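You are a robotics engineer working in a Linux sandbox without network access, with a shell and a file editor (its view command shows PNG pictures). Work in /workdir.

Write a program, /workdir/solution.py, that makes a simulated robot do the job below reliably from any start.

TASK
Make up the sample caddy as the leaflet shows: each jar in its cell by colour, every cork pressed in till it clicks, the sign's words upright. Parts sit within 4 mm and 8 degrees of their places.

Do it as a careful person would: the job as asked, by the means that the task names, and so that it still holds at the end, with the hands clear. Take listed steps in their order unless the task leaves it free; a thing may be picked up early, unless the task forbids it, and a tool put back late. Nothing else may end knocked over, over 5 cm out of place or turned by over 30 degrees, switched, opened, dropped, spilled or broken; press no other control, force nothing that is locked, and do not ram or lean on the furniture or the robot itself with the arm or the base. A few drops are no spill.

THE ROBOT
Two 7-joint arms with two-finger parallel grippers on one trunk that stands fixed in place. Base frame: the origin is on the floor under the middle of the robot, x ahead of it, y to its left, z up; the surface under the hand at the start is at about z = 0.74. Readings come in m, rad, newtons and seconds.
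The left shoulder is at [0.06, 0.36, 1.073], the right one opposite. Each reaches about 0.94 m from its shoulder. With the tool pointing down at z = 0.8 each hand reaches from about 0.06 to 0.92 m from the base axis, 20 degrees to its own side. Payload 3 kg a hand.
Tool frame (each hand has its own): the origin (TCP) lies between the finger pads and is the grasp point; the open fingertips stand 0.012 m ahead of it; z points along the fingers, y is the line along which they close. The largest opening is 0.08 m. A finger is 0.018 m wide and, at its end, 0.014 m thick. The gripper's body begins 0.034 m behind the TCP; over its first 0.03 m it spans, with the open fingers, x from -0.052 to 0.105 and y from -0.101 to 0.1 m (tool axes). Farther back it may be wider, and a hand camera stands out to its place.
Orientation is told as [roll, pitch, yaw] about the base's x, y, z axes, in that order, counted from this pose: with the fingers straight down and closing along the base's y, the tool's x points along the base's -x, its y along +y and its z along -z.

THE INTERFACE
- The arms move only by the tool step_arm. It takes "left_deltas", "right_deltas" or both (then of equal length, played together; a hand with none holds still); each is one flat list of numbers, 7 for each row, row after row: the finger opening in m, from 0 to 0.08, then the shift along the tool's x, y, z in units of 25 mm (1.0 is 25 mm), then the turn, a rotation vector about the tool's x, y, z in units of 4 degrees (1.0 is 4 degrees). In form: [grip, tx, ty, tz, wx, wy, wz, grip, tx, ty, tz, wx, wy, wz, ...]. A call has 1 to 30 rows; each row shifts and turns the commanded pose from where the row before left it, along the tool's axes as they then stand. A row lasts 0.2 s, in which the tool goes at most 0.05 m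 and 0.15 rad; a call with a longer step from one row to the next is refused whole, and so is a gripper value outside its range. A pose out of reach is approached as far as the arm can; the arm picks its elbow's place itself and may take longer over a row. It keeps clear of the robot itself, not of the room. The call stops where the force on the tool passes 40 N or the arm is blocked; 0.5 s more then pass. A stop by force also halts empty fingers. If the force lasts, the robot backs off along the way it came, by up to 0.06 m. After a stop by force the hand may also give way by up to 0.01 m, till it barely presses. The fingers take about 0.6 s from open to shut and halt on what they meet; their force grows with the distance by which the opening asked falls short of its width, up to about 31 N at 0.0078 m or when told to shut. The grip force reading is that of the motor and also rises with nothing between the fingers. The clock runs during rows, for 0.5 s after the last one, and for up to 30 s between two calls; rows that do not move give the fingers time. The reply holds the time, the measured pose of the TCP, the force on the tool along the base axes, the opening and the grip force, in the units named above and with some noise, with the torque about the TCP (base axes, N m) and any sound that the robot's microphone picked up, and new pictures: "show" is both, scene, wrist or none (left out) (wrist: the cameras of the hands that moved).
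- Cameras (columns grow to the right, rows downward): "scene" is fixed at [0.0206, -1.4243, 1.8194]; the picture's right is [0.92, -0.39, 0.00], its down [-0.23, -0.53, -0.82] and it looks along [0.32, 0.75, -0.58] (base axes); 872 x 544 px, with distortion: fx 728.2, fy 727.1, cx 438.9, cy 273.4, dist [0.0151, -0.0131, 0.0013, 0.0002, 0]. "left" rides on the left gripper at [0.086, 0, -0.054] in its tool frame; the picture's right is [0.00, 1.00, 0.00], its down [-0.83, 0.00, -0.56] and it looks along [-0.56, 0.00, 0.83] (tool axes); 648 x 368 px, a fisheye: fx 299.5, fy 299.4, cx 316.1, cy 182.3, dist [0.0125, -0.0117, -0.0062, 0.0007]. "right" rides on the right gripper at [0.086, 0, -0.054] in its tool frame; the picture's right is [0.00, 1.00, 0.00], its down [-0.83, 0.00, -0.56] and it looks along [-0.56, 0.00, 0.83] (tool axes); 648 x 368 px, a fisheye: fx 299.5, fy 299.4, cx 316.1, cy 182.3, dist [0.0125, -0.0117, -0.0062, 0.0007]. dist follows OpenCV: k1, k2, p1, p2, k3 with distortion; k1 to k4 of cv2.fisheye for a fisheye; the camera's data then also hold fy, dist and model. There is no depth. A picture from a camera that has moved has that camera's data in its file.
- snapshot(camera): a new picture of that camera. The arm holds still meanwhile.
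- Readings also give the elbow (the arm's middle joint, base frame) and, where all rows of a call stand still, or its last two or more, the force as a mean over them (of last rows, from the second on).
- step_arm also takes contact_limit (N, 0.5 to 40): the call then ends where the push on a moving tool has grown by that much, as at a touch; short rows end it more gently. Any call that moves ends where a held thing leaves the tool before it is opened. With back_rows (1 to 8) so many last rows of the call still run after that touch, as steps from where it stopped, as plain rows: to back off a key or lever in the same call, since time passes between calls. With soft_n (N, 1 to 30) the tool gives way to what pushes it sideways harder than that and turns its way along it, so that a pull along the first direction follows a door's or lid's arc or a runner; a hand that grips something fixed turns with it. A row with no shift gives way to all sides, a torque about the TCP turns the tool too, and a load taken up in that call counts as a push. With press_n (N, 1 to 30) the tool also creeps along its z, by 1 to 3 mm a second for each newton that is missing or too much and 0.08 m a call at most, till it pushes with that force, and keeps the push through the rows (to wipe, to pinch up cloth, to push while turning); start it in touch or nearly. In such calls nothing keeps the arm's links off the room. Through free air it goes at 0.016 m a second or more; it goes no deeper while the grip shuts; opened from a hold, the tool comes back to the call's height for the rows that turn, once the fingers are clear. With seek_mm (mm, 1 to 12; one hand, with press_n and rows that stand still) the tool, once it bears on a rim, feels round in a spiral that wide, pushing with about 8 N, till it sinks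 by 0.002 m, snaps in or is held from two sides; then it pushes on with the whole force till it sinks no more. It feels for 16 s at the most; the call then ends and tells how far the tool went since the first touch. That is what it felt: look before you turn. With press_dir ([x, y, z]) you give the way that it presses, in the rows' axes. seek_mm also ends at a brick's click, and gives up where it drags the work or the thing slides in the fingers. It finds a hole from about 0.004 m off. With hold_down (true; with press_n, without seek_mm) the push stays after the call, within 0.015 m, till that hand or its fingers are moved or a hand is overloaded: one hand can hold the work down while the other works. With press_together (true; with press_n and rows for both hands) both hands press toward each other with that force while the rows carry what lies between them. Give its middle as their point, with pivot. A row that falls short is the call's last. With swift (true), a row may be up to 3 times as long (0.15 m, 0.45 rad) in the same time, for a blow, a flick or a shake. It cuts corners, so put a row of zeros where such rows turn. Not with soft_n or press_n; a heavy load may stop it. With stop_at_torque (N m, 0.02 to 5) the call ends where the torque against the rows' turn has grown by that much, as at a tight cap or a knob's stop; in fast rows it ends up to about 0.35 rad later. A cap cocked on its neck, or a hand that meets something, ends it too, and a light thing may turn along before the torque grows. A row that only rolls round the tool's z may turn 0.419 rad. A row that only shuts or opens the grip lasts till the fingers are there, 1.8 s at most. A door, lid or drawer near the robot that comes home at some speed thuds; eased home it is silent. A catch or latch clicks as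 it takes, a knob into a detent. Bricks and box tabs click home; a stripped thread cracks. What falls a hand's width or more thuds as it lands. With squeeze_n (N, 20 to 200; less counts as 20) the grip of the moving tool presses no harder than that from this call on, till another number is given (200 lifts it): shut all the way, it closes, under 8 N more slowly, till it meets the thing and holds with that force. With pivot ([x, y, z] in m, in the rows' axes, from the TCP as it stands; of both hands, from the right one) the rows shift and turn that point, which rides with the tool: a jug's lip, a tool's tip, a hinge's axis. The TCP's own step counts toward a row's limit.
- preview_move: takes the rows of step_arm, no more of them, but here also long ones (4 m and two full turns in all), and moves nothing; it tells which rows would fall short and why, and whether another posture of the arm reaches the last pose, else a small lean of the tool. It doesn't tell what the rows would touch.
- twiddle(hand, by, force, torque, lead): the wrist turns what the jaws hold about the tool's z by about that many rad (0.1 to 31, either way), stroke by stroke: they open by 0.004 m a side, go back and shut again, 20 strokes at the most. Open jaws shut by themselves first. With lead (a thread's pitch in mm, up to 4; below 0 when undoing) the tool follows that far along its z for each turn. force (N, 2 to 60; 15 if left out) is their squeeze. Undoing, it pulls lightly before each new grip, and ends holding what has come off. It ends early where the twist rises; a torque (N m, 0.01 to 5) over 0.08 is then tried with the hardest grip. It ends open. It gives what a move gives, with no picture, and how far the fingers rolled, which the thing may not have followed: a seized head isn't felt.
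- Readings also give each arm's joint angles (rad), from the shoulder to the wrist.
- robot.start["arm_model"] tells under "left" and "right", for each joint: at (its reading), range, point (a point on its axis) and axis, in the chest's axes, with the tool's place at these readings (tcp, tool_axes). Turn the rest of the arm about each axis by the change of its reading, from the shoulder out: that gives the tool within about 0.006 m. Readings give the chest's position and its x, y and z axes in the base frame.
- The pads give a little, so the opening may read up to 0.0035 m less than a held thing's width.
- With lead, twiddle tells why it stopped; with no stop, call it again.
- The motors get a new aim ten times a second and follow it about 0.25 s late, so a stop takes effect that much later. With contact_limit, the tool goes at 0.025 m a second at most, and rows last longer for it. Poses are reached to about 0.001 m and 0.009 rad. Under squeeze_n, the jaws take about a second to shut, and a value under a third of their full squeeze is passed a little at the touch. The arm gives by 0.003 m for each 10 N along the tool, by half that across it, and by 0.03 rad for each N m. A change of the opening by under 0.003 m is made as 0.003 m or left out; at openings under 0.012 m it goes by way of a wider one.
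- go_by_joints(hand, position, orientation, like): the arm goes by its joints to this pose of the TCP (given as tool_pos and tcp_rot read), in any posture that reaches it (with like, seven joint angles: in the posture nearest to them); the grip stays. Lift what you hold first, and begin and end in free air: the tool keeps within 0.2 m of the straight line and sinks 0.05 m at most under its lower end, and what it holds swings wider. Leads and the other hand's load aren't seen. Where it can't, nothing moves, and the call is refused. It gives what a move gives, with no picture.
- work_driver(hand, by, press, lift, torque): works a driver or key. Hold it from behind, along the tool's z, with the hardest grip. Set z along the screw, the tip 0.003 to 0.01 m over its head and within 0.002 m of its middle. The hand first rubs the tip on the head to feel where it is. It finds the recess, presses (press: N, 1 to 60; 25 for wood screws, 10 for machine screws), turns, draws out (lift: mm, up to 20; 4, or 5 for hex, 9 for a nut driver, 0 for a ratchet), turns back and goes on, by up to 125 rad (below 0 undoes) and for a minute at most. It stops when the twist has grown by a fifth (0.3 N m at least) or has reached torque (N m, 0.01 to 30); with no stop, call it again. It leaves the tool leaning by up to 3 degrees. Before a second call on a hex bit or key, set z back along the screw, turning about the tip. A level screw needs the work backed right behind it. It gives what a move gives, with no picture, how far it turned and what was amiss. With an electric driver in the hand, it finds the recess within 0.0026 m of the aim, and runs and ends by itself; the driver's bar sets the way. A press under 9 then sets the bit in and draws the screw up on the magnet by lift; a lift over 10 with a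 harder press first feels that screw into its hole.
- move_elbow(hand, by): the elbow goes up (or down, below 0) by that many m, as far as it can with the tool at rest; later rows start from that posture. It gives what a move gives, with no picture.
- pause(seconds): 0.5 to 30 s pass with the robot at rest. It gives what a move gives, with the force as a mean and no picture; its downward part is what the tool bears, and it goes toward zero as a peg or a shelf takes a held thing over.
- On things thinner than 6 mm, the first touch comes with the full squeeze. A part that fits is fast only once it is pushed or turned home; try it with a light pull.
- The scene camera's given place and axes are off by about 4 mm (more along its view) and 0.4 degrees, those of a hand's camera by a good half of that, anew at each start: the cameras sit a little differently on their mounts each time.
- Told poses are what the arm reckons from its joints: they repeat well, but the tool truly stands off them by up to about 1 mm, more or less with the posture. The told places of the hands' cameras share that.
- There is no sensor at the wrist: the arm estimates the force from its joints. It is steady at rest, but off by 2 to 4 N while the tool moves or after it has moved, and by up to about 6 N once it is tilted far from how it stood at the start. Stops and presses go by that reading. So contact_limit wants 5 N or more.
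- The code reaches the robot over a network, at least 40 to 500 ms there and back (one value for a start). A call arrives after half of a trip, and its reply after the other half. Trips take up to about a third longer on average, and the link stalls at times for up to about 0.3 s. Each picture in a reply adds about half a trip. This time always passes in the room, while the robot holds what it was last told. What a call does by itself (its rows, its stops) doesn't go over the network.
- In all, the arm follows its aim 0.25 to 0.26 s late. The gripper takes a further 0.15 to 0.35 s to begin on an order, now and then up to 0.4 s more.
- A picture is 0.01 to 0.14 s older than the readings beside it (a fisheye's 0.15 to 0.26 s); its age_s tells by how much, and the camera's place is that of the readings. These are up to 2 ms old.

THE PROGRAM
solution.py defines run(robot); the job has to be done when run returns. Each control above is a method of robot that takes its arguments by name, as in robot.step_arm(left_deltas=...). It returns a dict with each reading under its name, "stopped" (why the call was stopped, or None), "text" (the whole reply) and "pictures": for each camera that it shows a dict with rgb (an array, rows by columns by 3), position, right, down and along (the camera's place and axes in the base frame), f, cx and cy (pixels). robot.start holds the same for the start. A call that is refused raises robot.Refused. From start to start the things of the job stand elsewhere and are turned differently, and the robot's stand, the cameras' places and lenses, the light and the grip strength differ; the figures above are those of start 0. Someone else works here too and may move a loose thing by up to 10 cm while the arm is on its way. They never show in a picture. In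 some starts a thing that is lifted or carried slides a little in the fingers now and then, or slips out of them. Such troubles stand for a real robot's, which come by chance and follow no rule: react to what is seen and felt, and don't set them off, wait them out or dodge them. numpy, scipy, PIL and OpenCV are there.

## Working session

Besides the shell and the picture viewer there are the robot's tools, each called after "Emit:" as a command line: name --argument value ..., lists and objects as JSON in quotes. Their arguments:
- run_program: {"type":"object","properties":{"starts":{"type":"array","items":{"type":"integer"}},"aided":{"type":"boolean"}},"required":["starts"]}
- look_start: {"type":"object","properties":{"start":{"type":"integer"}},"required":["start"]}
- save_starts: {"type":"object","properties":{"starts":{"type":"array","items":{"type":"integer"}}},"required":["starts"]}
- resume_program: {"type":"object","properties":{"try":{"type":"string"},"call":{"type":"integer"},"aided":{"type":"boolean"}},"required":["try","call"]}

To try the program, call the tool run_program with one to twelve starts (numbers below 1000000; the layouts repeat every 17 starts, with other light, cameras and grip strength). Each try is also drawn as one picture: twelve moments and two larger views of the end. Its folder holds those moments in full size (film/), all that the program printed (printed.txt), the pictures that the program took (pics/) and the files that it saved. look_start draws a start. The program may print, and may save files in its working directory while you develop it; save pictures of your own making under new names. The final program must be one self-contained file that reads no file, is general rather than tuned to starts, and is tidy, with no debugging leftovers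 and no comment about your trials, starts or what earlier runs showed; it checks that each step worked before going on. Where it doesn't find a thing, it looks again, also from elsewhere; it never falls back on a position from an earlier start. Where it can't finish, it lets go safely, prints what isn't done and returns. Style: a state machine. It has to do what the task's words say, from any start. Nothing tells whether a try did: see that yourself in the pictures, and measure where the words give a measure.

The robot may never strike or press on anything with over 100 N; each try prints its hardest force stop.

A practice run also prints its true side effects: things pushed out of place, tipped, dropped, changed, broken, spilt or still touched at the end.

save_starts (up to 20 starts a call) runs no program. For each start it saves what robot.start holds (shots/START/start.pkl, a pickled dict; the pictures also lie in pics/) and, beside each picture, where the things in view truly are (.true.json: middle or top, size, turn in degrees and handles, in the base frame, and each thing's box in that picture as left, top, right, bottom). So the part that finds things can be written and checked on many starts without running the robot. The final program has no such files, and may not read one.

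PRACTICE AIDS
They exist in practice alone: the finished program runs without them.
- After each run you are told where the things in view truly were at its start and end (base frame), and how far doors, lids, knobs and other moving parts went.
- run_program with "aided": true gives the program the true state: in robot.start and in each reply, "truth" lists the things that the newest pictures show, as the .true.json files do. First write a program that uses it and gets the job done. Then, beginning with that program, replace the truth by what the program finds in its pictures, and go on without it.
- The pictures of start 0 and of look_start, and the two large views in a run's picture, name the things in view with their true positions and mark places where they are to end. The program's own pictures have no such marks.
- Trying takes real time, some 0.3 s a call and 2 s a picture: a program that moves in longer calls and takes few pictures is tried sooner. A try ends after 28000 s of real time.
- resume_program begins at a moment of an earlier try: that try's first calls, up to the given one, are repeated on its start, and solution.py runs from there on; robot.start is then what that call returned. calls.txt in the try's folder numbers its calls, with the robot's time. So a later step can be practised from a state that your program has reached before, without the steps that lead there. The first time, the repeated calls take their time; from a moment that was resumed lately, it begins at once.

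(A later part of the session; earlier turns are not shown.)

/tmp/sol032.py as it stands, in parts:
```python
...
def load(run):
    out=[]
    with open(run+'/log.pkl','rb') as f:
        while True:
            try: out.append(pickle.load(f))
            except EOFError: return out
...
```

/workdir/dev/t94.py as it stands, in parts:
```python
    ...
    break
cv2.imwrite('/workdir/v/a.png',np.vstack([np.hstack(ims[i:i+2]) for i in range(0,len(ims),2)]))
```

View /workdir/runs/033_start217/film.png

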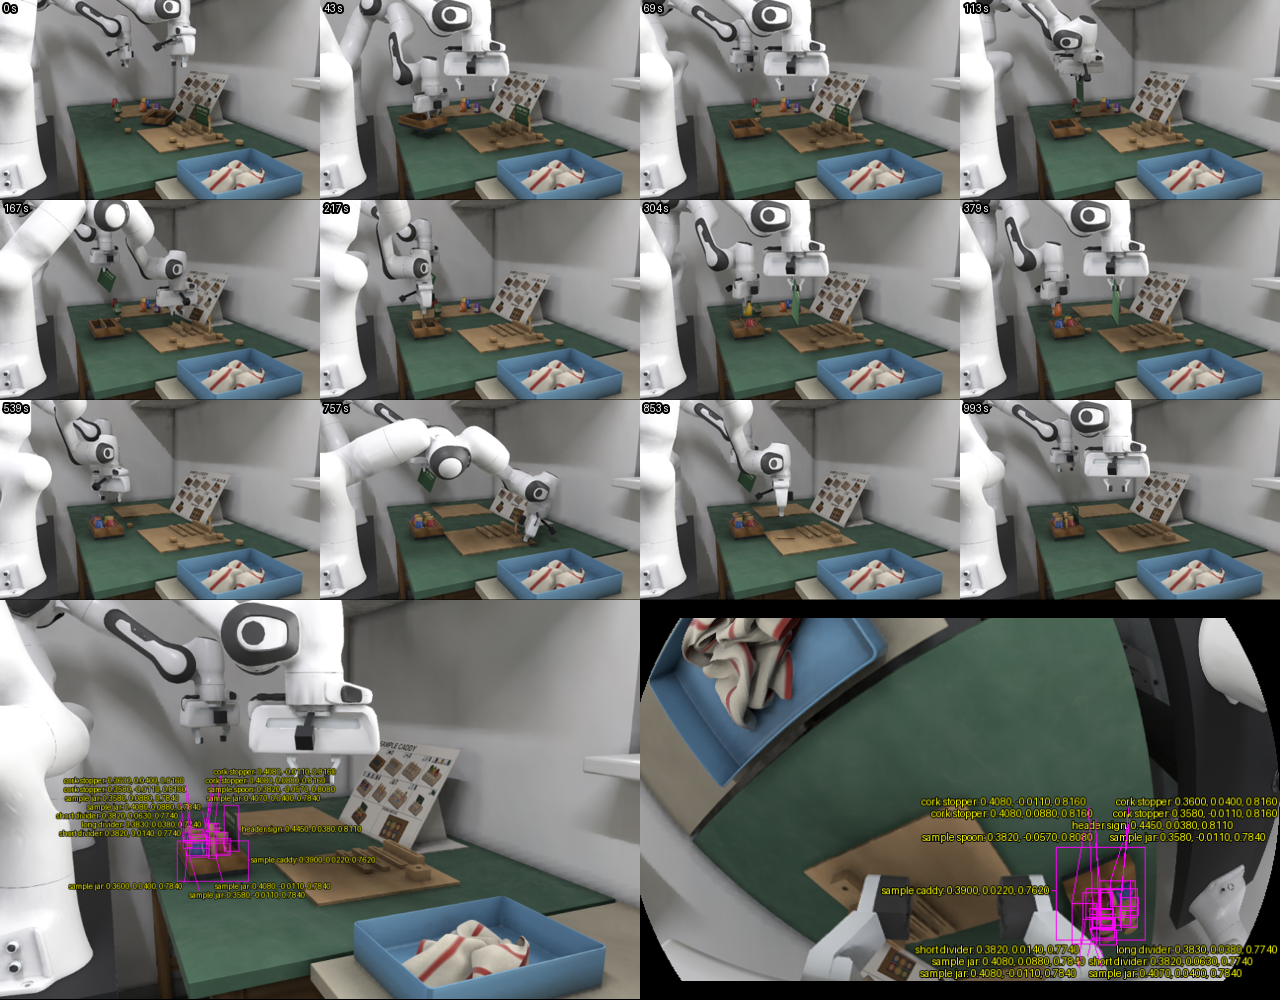

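View /workdir/runs/033_start214/film.png

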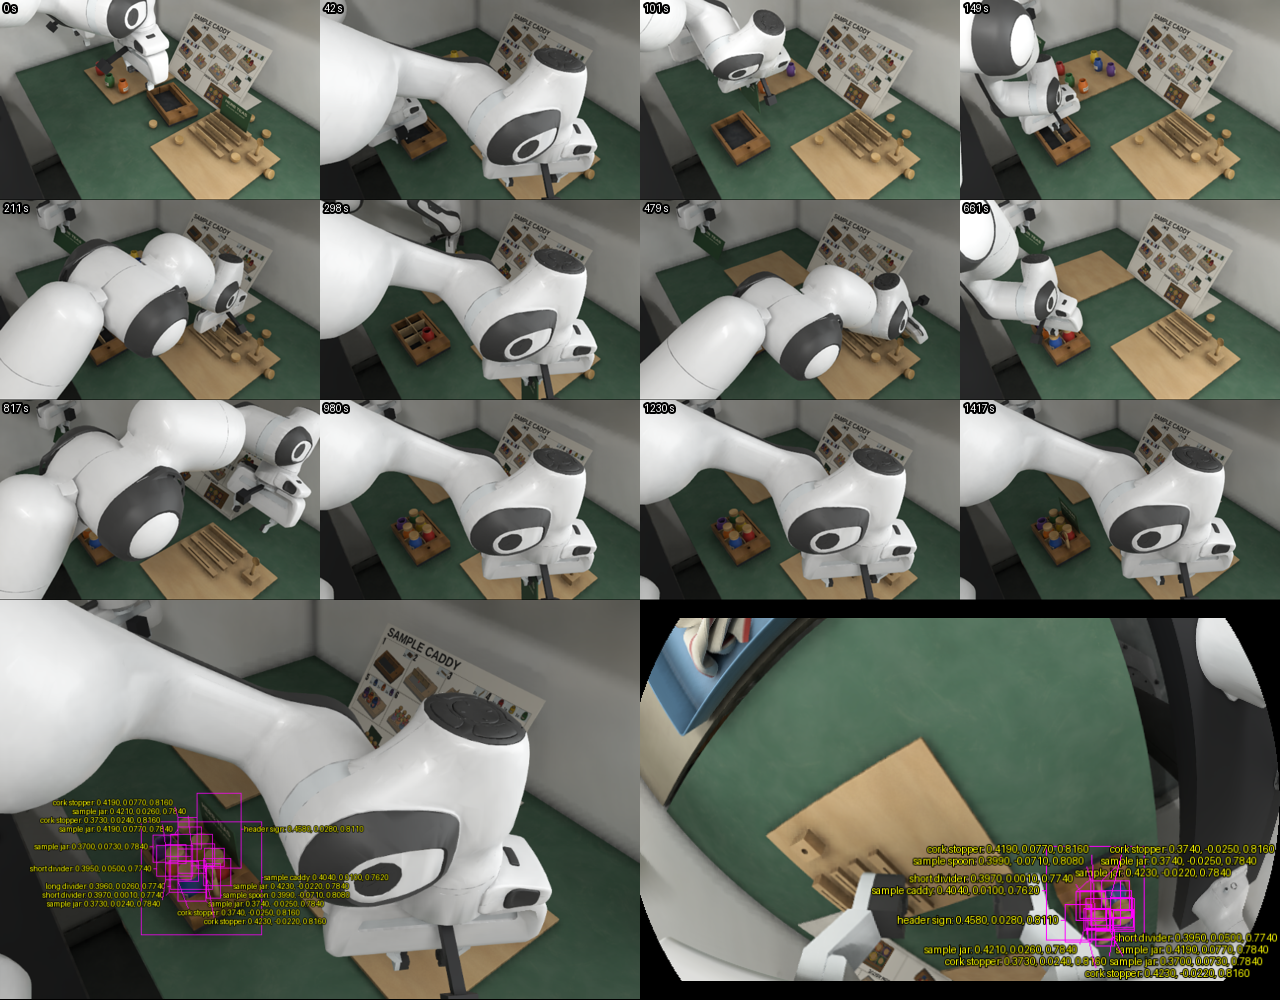

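```bash
cd /workdir; head -5 runs/033_start214/calls.txt | cut -c1-400; for r in runs/033_start*; do echo "$r: $(grep -c -i snap $r/calls.txt) snaps; $(grep -i -c 'left the tool' $r/calls.txt) left; $(grep -i -c thud $r/calls.txt) thud"; done; grep -n -i "thud\|left the tool\|force\b.*40\|leant" runs/033_start214/calls.txt | cut -c1-400; ls runs/033_start214/pics | head; ls runs/033_start214/pics | wc -l
```

```text
1 3.3 s step_arm
2 6.8 s step_arm
3 10.4 s step_arm
4 13.9 s step_arm
5 25.0 s step_arm
runs/033_start206: 0 snaps; 0 left; 0 thud
runs/033_start207: 0 snaps; 0 left; 0 thud
runs/033_start209: 0 snaps; 0 left; 0 thud
runs/033_start210: 0 snaps; 0 left; 0 thud
runs/033_start211: 0 snaps; 0 left; 0 thud
runs/033_start212: 0 snaps; 0 left; 0 thud
runs/033_start213: 0 snaps; 0 left; 0 thud
runs/033_start214: 0 snaps; 0 left; 0 thud
runs/033_start215: 0 snaps; 0 left; 0 thud
runs/033_start216: 0 snaps; 0 left; 0 thud
runs/033_start217: 0 snaps; 0 left; 0 thud
runs/033_start218: 0 snaps; 0 left; 0 thud
000_left.json
000_left.png
000_right.json
000_right.png
000_scene.json
000_scene.png
001_left.json
001_left.png
001_right.json
001_right.png
304
```

```bash
cd /workdir; ls runs/033_start214/pics | grep png | tr '\n' ' '; echo; cat runs/033_start214/pics/060_*.json | head -40; awk '{printf "%s:%s ",$1,$2; if($4!="step_arm") printf "(%s) ",$4}' runs/033_start214/calls.txt | cut -c1-6000; cat dev/rec.py; cat dev/hook.py | head -80
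```

```text
000_left.png 000_right.png 000_scene.png 001_left.png 001_right.png 002_left.png 002_right.png 004_left.png 004_right.png 005_left.png 005_right.png 009_left.png 021_left.png 023_left.png 024_left.png 027_right.png 029_right.png 030_right.png 032_right.png 034_right.png 042_left.png 052_right.png 054_right.png 060_right.png 069_right.png 075_right.png 076_right.png 078_right.png 084_right.png 092_right.png 098_right.png 099_right.png 101_right.png 107_right.png 115_right.png 120_right.png 124_right.png 133_left.png 138_left.png 146_left.png 147_left.png 152_left.png 159_left.png 161_left.png 165_left.png 173_left.png 174_left.png 178_left.png 186_left.png 187_left.png 192_left.png 199_left.png 200_left.png 205_left.png 212_left.png 216_left.png 225_right.png 226_right.png 227_right.png 228_right.png 231_right.png 239_right.png 244_right.png 251_right.png 256_right.png 257_right.png 262_right.png 269_right.png 274_right.png 276_right.png 280_right.png 287_right.png 293_right.png 294_right.png 295_right.png 296_right.png 305_right.png 309_right.png 316_right.png 322_right.png 323_right.png 324_right.png 325_right.png 326_right.png 335_right.png 337_right.png 345_right.png 353_right.png 361_right.png 366_right.png 367_right.png 369_right.png 370_right.png 371_right.png 372_right.png 373_right.png 374_right.png 376_right.png 377_right.png 378_right.png 380_right.png 381_right.png 383_right.png 384_right.png 386_right.png 387_right.png 391_right.png 399_left.png 400_left.png 401_left.png 402_left.png 406_left.png 414_right.png 415_right.png 416_right.png 417_right.png 418_right.png 420_right.png 421_right.png 422_right.png 428_right.png 437_left.png 438_left.png 439_left.png 440_left.png 443_left.png 451_right.png 453_right.png 454_right.png 455_right.png 456_right.png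 457_right.png 459_right.png 460_right.png 464_right.png 472_left.png 473_left.png 475_left.png 476_left.png 480_left.png 488_right.png 489_right.png 490_right.png 491_right.png 496_right.png 503_right.png 505_left.png 506_right.png 519_left.png 521_right.png 522_right.png 530_right.png 
{"position": [0.4001, -0.0606, 0.9053], "right": [-0.9995, -0.0308, 0.0026], "down": [-0.0241, 0.8281, 0.5601], "along": [-0.0194, 0.5598, -0.8284], "f": 299.5, "cx": 316.1, "cy": 182.3, "fy": 299.4, "dist": [0.0125, -0.0117, -0.0062, 0.0007], "model": "fisheye", "age_s": 0.188}1:3.3 2:6.8 3:10.4 4:13.9 5:25.0 6:30.3 7:31.8 8:33.8 9:35.3 10:37.8 11:42.0 12:43.4 13:44.8 14:45.9 15:49.9 16:54.1 17:58.5 18:62.7 19:67.1 20:71.3 21:75.7 22:81.4 23:86.2 24:87.5 25:89.5 26:91.0 27:93.2 28:96.9 29:101.4 30:103.0 31:104.2 32:106.1 33:107.3 34:108.7 35:109.8 36:112.9 37:117.5 38:122.1 39:123.4 40:125.4 41:126.8 42:128.3 43:132.9 44:134.1 45:135.1 46:136.0 47:138.2 48:139.6 49:140.8 50:142.8 51:144.3 52:146.8 53:149.2 54:150.4 55:154.4 56:159.2 57:163.8 58:165.0 59:167.0 60:168.5 61:170.1 62:174.9 63:176.1 64:177.0 65:178.0 66:179.6 67:180.9 68:182.1 69:184.1 70:185.6 71:188.1 72:190.5 73:191.7 74:195.3 75:200.6 76:205.2 77:206.4 78:208.4 79:209.8 80:211.3 81:216.1 82:217.3 83:218.2 84:219.2 85:220.8 86:222.2 87:223.3 88:225.3 89:226.9 90:229.5 91:231.8 92:233.0 93:236.8 94:240.9 95:244.0 96:248.8 97:250.3 98:251.5 99:253.5 100:254.8 101:256.2 102:257.4 103:260.8 104:265.4 105:267.1 106:269.1 107:270.9 108:275.6 109:276.8 110:277.8 111:278.8 112:281.8 113:282.9 114:284.1 115:286.9 116:291.9 117:293.7 118:295.6 119:297.5 120:302.6 121:303.8 122:304.8 123:305.7 124:308.7 125:309.9 126:311.1 127:313.6 128:317.4 129:319.1 130:321.1 131:323.0 132:326.5 133:327.7 134:328.7 135:329.7 136:332.7 137:334.1 138:335.2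 139:337.6 140:342.0 141:343.8 142:345.7 143:347.6 144:352.7 145:353.9 146:354.9 147:355.9 148:358.9 149:360.0 150:361.2 151:363.8 152:367.8 153:369.5 154:371.4 155:373.3 156:377.3 157:378.6 158:379.5 159:380.5 160:383.5 161:384.9 162:386.8 163:389.4 164:394.8 165:396.5 166:398.5 167:400.4 168:405.0 169:406.2 170:407.2 171:408.2 172:411.1 173:412.5 174:413.7 175:416.1 176:419.4 177:422.8 178:427.4 179:429.0 180:430.1 181:432.1 182:433.5 183:434.9 184:436.2 185:439.2 186:444.7 187:448.1 188:451.9 189:455.4 190:479.5 191:480.6 192:482.5 193:484.5 194:486.5 195:491.9 196:493.3 197:494.4 198:495.6 199:500.4 200:502.2 201:504.2 202:506.1 203:509.6 204:511.0 205:512.0 206:512.9 207:514.3 208:515.7 209:516.9 210:518.8 211:520.4 212:522.9 213:525.3 214:526.4 215:529.0 216:532.8 217:534.6 218:536.6 219:538.6 220:543.1 221:544.5 222:545.5 223:546.4 224:548.1 225:549.4 226:550.6 227:552.6 228:554.4 229:556.9 230:559.2 231:560.4 232:563.4 233:569.6 234:571.4 235:573.4 236:575.2 237:580.9 238:582.1 239:583.1 240:584.1 241:585.8 242:587.1 243:588.3 244:590.5 245:592.0 246:594.5 247:596.9 248:598.1 249:603.1 250:609.6 251:613.3 252:617.2 253:619.3 254:621.3 255:623.4 256:627.7 257:629.4 258:630.5 259:631.7 260:636.1 261:637.8 262:639.8 263:641.3 264:644.9 265:646.0 266:647.0 267:648.0 268:649.8 269:651.1 270:652.3 271:654.3 272:656.0 273:658.6 274:660.9 275:662.1 276:664.7 277:669.9 278:672.2 279:681.7 280:686.4 281:687.5 282:689.5 283:690.9 284:692.2 285:694.6 286:698.1 287:699.5 288:701.3 289:711.9 290:714.4 291:716.2 292:718.2 293:719.5 294:724.2 295:725.6 296:727.0 297:728.2 298:734.2 299:736.0 300:737.9 301:739.8 302:741.8 303:743.2 (go_by_joints) 304:744.6 (go_by_joints) 305:748.0 306:749.3 307:750.3 308:751.2 309:752.7 310:758.0 311:759.2 312:760.3 313:762.3 314:763.9 315:766.4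 316:768.8 317:769.9 318:772.5 319:775.8 320:779.1 321:782.9 322:786.5 323:810.0 324:813.1 325:816.9 326:820.3 327:847.8 328:852.1 329:855.4 330:859.6 331:864.0 332:890.4 333:894.8 334:898.0 335:902.2 336:906.6 337:923.9 338:927.1 339:931.9 340:933.5 341:934.7 342:936.6 343:938.0 344:939.4 345:940.5 346:944.0 347:950.7 348:953.6 349:957.4 350:960.6 351:980.4 352:983.9 353:988.1 354:989.6 355:991.0 356:992.9 357:994.3 358:995.7 359:996.8 360:999.9 361:1006.1 362:1009.1 363:1012.9 364:1016.1 365:1040.1 366:1043.4 367:1047.2 368:1050.8 369:1072.2 370:1073.4 371:1074.9 (go_by_joints) 372:1076.5 (go_by_joints) 373:1079.2 374:1084.0 375:1085.6 376:1086.8 377:1088.7 378:1090.1 379:1091.5 380:1092.6 381:1096.1 382:1101.3 383:1104.5 384:1108.3 385:1111.7 386:1130.0 387:1133.4 388:1137.8 389:1139.4 390:1140.6 391:1142.5 392:1143.9 393:1145.3 394:1146.5 395:1149.6 396:1154.0 397:1157.0 398:1160.8 399:1164.0 400:1190.2 401:1194.6 402:1197.9 403:1202.1 404:1206.5 405:1230.2 406:1233.2 407:1238.0 408:1239.6 409:1240.9 410:1242.9 411:1244.3 412:1245.6 413:1246.8 414:1250.3 415:1253.1 416:1257.5 417:1260.9 418:1265.7 419:1270.1 420:1291.6 421:1295.0 422:1299.4 423:1301.0 424:1302.3 425:1304.3 426:1305.7 427:1307.0 428:1308.2 429:1311.3 430:1316.7 431:1321.1 432:1324.9 433:1329.5 434:1330.7 435:1332.7 436:1334.2 437:1336.4 438:1340.7 439:1341.9 440:1342.9 441:1344.0 442:1346.5 443:1347.9 444:1349.1 445:1353.3 446:1357.0 447:1360.7 448:1365.2 449:1366.7 450:1367.7 451:1368.6 452:1369.6 453:1371.8 454:1373.1 455:1374.5 456:1375.9 457:1378.0 458:1379.2 459:1380.3 460:1385.9 461:1389.4 462:1394.2 463:1398.8 464:1399.9 465:1401.9 466:1403.3 467:1406.8 468:1409.2 469:1410.2 470:1411.4 471:1413.2 472:1416.8 
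"""dev only: records replies so that a run can be replayed offline"""
import pickle, time, cv2, numpy as np
def pack(r):
    r=dict(r)
    if r.get('pictures'):
        r['pictures']={k:{**v,'rgb':cv2.imencode('.png',np.asarray(v['rgb']),[cv2.IMWRITE_PNG_COMPRESSION,1])[1]} for k,v in r['pictures'].items()}
    return r
def unpack(r):
    r=dict(r)
    if r.get('pictures'):
        r['pictures']={k:{**v,'rgb':cv2.imdecode(v['rgb'],1)} for k,v in r['pictures'].items()}
    return r
class Rec:
    def __init__(s,robot,resume=None):
        s._old=[]; start=robot.start
        if resume:
            s._old=[l for l in load(resume[0]) if 'refused' not in l[2]][:resume[1]+1]; start=unpack(s._old[0][2])
        s._r=robot; s.start=start; s.Refused=robot.Refused; s._f=open('log.pkl','wb'); s.n=0; s.last=start; s.diverged=[]
        pickle.dump(('start',{},pack(start),time.time()),s._f); s._f.flush()
    def __getattr__(s,name):
        f=getattr(s._r,name)
        def call(**kw):
            if s.n+1<len(s._old):
                s.n+=1; l=s._old[s.n]; pickle.dump(l,s._f); s._old[s.n]=None
                for k,v in kw.items():
                    if k.endswith('deltas') and (len(v)!=len(l[1].get(k,[])) or np.abs(np.subtract(v,l[1][k])).max()>.02): s.diverged.append(s.n); print('diverged',s.n) if len(s.diverged)<3 else 0
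                s.last=unpack(l[2]); return s.last
            try: r=f(**kw)
            except s.Refused as e:
                pickle.dump((name,kw,{'refused':str(e)},time.time()),s._f); s._f.flush(); raise
            s.n+=1; s.last=r
            pickle.dump((name,kw,pack(r),time.time()),s._f); s._f.flush()
            return r
        return call
def load(run):
    out=[]
    with open(run+'/log.pkl','rb') as f:
        while True:
            try: out.append(pickle.load(f))
            except EOFError: return out
# ---- dev hook (appended to the program while developing)
import sys, os, time, traceback
sys.path.insert(0,'/workdir/dev')
from rec import Rec
_RESUME=None; _LOG=[None]; _T0=time.process_time(); _J=[None]
def log(*a):
    j=_J[0]; r=j.rig.robot if j else None
    s='[%3d %5.1f c%.0f] '%(getattr(r,'n',0), j.rig.reply['time_s'] if j else 0, time.process_time()-_T0)+' '.join(str(x) for x in a)
    _LOG[0].write(s+'\n'); _LOG[0].flush()
def _f(v,n=1): return '['+' '.join('%.*f'%(n,x) for x in np.ravel(v))+']'
def _p(P): return 'None' if P is None else _f(origin(P)*1000)+' tilt %.1f yaw %.1f'%(angle(P[:3,2],Z),heading(P[:,0]))
def _true(thing):
    j=_J[0]; key={'caddy':'caddy','jar':'jar','cork':'cork','spoon':'spoon','sign':'sign','divider':'divider'}
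    k=[v for kk,v in key.items() if kk in thing.name.split(' of ')[0]]
    tr=[t for t in j.rig.reply.get('truth',[]) if k and k[0] in t['name']]
    if not tr: return ''
    t=min(tr,key=lambda t:np.linalg.norm(thing.centre-t['centre'])); d=(thing.centre-t['centre'])*1000
    return ' | vs truth %s tilt %s yaw %s'%(_f(d),t['tilt'],t['yaw']) if np.linalg.norm(d)<40 else ''
def _now():
    j=_J[0]; p=j.part
    if p is None or p.shape in (JAR,CORK) or p.in_rack is not None or p.stage is not Stage.LOOSE: return ''
    tr=[t for t in j.rig.reply.get('truth',[]) if p.name.split()[-1] in t['name']]
    if not tr: return ''
    t=min(tr,key=lambda t:np.linalg.norm(p.centre-t['centre'])); return ' | true %s tilt %s yaw %s'%(_f(np.array(t['centre'])*1000,0),t['tilt'],t['yaw'])
def _wrap(owner,name,after=None,before=None):
    f=getattr(owner,name) if not isinstance(owner,dict) else owner[name]
    def g(*a,**k):
        c=before(*a,**k) if before else None
        r=f(*a,**k)
        if after: after(r,c,*a,**k)
        return r
    if isinstance(owner,dict): owner[name]=g
    else: setattr(owner,name,g)
def _play(r,c,rig,ways,look=False,**o):
    t=rig.reply; ex=[l for l in t['text'].split('\n') if not l.startswith(('time_s','left_','right_','chest','left joints','right joints','pictures','stops so far'))]
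    for arm,w in ways.items():
        log('  play',arm.side[0],len(w),'L' if look else '',{k:v for k,v in o.items() if k!='press_dir'} or '',_f(origin(arm.pose)*1000),'err',_f((origin(arm.pose)-origin(arm.aim))*1000),_f(np.degrees(rotation_vector(arm.pose[:3,:3]@arm.aim[:3,:3].T)),2),'w %.1f'%(arm.width*1000),'F',t[arm.side+'_ft_force'],'j3 %.1f'%arm.joints[2],_true(arm.load) if arm.load else _now())
    ex=[l[:110].replace('the force on the tool changed by as much as was asked;','TOUCH').split(' the commanded pose')[0] for l in ex if l]
    if ex: log('    TEXT',ex)
_wrap(Rig,'play',_play)
_wrap(globals(),'settle',lambda r,c,shape,pose,*a,**k: None if isinstance(shape,Figure) else log('    settle %.2f'%r[0],_p(r[1]),'moved',_f((origin(r[1])-origin(pose))*1000)))
_wrap(globals(),'find_round',lambda r,c,*a,**k: log('    round %.2f'%r[0],_p(r[1])))
_wrap(globals(),'fit_mount',lambda r,c,*a,**k: log('    mount',_f(origin(r[0])*1000,2),_f(np.degrees(rotation_vector(r[0][:3,:3])),2),_p(r[1])))
_wrap(globals(),'find_corks',lambda r,c,*a,**k: [log('    cork %.2f'%s,_p(P)) for s,P in r])
def _sl(r,c,j,arm,views,*a,**k):
    d=inverse(c); h=inverse(arm.pose)@r; t=Thing(arm.load.name,arm.load.shape,r); log('  see_load',len(views),t.name,'score %.2f'%match(*t.body,views,others=j.near(arm.load))[0],'slid',_f((apply(h,t.shape.centre)-apply(c,t.shape.centre))*1000),_f(np.degrees(rotation_vector((h@d)[:3,:3]))),_true(t),'| was',_true(arm.load)[11:])
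_wrap(Scene,'see_load',_sl,lambda j,arm,*a,**k: arm.hold)
_wrap(Scene,'see_round',lambda r,c,j,t,*a,**k: log('  see_round',t.name,r,_p(t.pose),_true(t)))
_wrap(Job,'cramped_grip',lambda r,c,j,arm,t: log('  cramped',r and ('lean %.0f>%.0f st %.3f open %.0f ends %d'%(angle((t.pose@r[0])[:3,2],-Z),heading((t.pose@r[0])[:3,2]),arm.stretch(t.pose@r[0]),r[1]*1000,by_its_ends(r[0])))))
_wrap(Job,'way_for_rack',lambda r,c,j,*a: log('  way_for_rack',r and _f((r[-1]-origin(j.scene.rack.pose))*1000)))
_wrap(Scene,'see_caddy',lambda r,c,j,*a,**k: log('  see_caddy',_true(j.caddy)))
_wrap(Arm,'swivel_to',lambda r,c,a,s: log('  swivel',a.side,'%.2f -> %.2f got %.2f'%(c,s,a.joints[2]),_f((origin(a.pose)-origin(a.aim))*1000)),lambda a,s:a.joints[2])
_wrap(Scene,'see_fallen',lambda r,c,j,t,*a,**k: log('  see_fallen',t.name,'centre',_f(t.centre*1000),'lean %.0f x-heading %.0f top-heading %.0f'%(angle(t.pose[:3,2],Z),heading(t.pose[:3,0]),heading(t.pose[:3,2])),_true(t)))
_wrap(globals(),'find_fallen',lambda r,c,shape,*a,**k: [log('    fallen %.2f'%s,_f(apply(P,shape.centre)*1000),'lean %.0f x %.0f'%(angle(P[:3,2],Z),heading(P[:3,0]))) for s,P in sorted(r,key=lambda e:-e[0])[:3]])
for _n in ('scoop','carry','slide','take_standing','pinch','take_fallen','top_grip'):
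    _wrap(Job,_n,lambda r,c,*a,_n=_n,**k: log('  <',_n,r if _n!='top_grip' else r and r[1]))
for _n in ('tamp','pass_sign','sink','watch','start_in_slot','square_up','set_down','slide_rack'):
    if hasattr(Job,_n): _wrap(Job,_n,lambda r,c,*a,_n=_n,**k: log('  <',_n,r if _n=='tamp' else ''),lambda *a,_n=_n,**k: log('  >',_n))
for _s in State:
    _n=_s.name.lower()
    if hasattr(Job,_n) and _n!='choose': _wrap(Job,_n,None,lambda j,_n=_n: log('==',_n,j.part.name if j.part else ''))
Job.TIME_LIMIT=1700
_ti=Trouble.__init__
def _tinit(s,*a): log('TROUBLE',*a); _ti(s,*a)
Trouble.__init__=_tinit
def run(robot,logfile='log.txt'):
    _LOG[0]=open(logfile,'w')
    j=Job(Rec(robot,_RESUME) if logfile=='log.txt' else robot); _J[0]=j
    try: j.run()
    except Exception:
        log(traceback.format_exc()); print('EXC',traceback.format_exc().splitlines()[-1][:200])
    log('END')
```

```bash
cd /workdir; cat > dev/pm.py <<'E'
"""dev: montage of a run's own pictures: pm.py RUN out cols scale n1 n2 ..."""
import sys,glob,cv2,json,numpy as np
run,out,cols,sc=sys.argv[1],sys.argv[2],int(sys.argv[3]),float(sys.argv[4]); ims=[]
for n in sys.argv[5:]:
    for f in sorted(glob.glob('/workdir/runs/%s/pics/%03d_*.png'%(run,int(n)))):
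        im=cv2.imread(f); j=json.load(open(f[:-3]+'json')); im=cv2.resize(im,(int(648*sc),int(368*sc)),interpolation=cv2.INTER_AREA)
        cv2.putText(im,'%s %s'%(f.split('/')[-1][:5],np.round(np.array(j['position'])*1000).astype(int)),(3,14),0,.45,(0,255,255),1); ims.append(im)
while len(ims)%cols: ims.append(ims[0]*0)
cv2.imwrite('/workdir/v/'+out,np.vstack([np.hstack(ims[i:i+cols]) for i in range(0,len(ims),cols)]))
E
python3 dev/pm.py 033_start214 a.png 3 0.75 226 227 228 231 239 293 294 295 296 305 309 322 323 324 325 326 335 337 345 353 366
```

```text
(no output)
```

View /workdir/v/a.png

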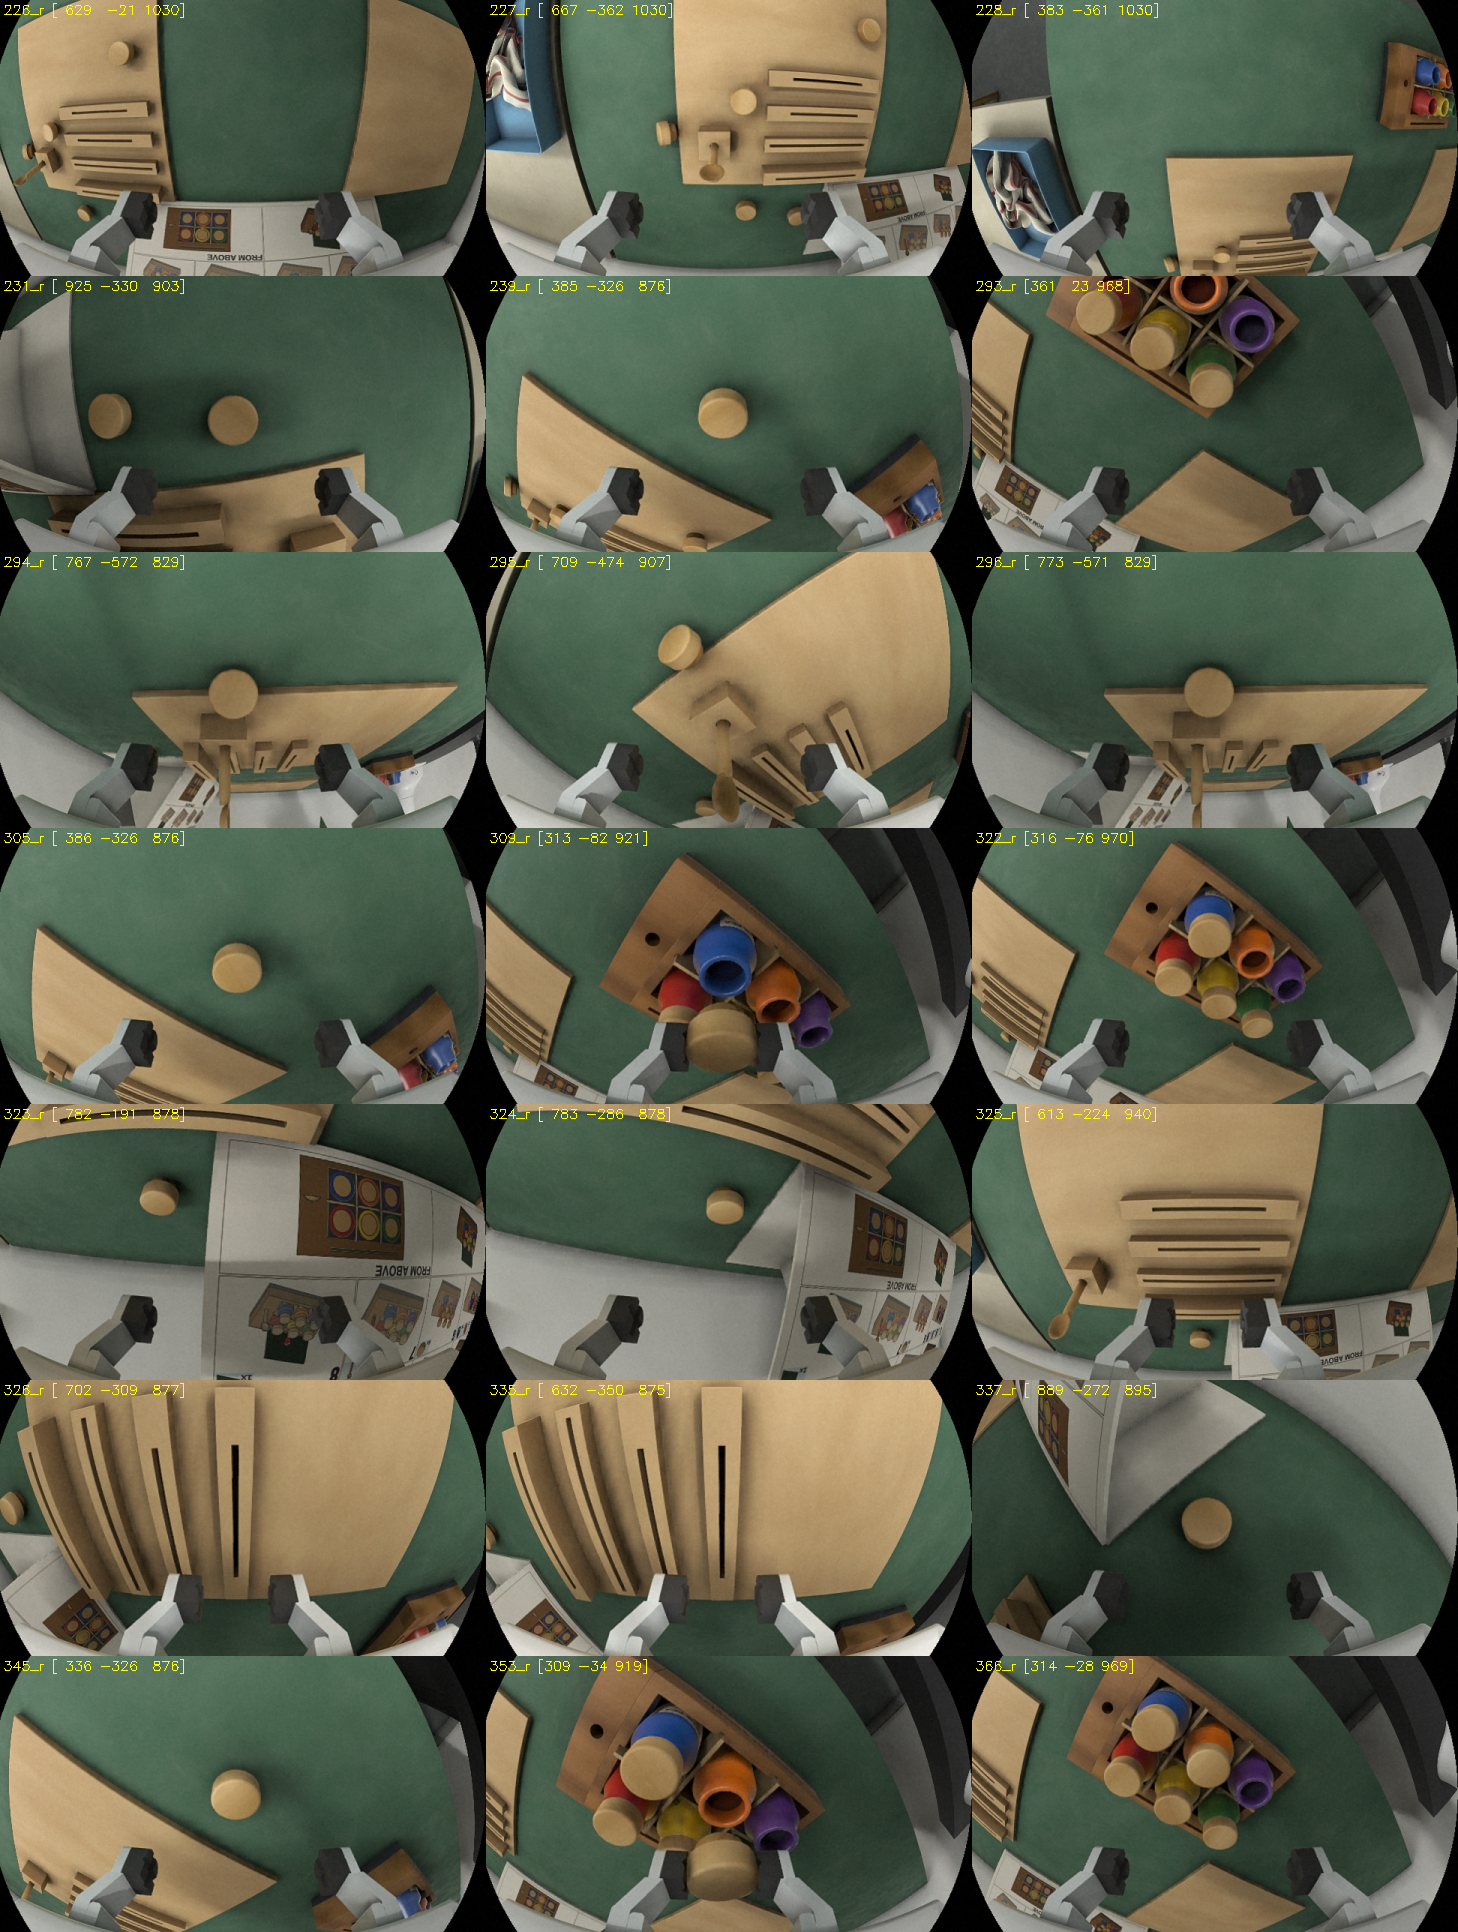

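```bash
cd /workdir; python3 - <<'E'
import cv2,glob,numpy as np
f=sorted(glob.glob('runs/033_start214/film/*')); print(f)
a=cv2.imread('runs/033_start214/pics/000_scene.png')
ims=[a]+[cv2.resize(cv2.imread(x),(872,544)) for x in f[2:5]]
cv2.imwrite('v/b.png',np.vstack([np.hstack(ims[:2]),np.hstack(ims[2:4])]))
E
python3 dev/pm.py 033_start214 a.png 3 0.75 0 1 2 4 5 9 27 29 30 32 34 52 54 75 76 98 99
```

```text
['runs/033_start214/film/00_0s.png', 'runs/033_start214/film/01_42s.png', 'runs/033_start214/film/02_101s.png', 'runs/033_start214/film/03_149s.png', 'runs/033_start214/film/04_211s.png', 'runs/033_start214/film/05_298s.png', 'runs/033_start214/film/06_479s.png', 'runs/033_start214/film/07_661s.png', 'runs/033_start214/film/08_817s.png', 'runs/033_start214/film/09_980s.png', 'runs/033_start214/film/10_1230s.png', 'runs/033_start214/film/11_1417s.png']
```

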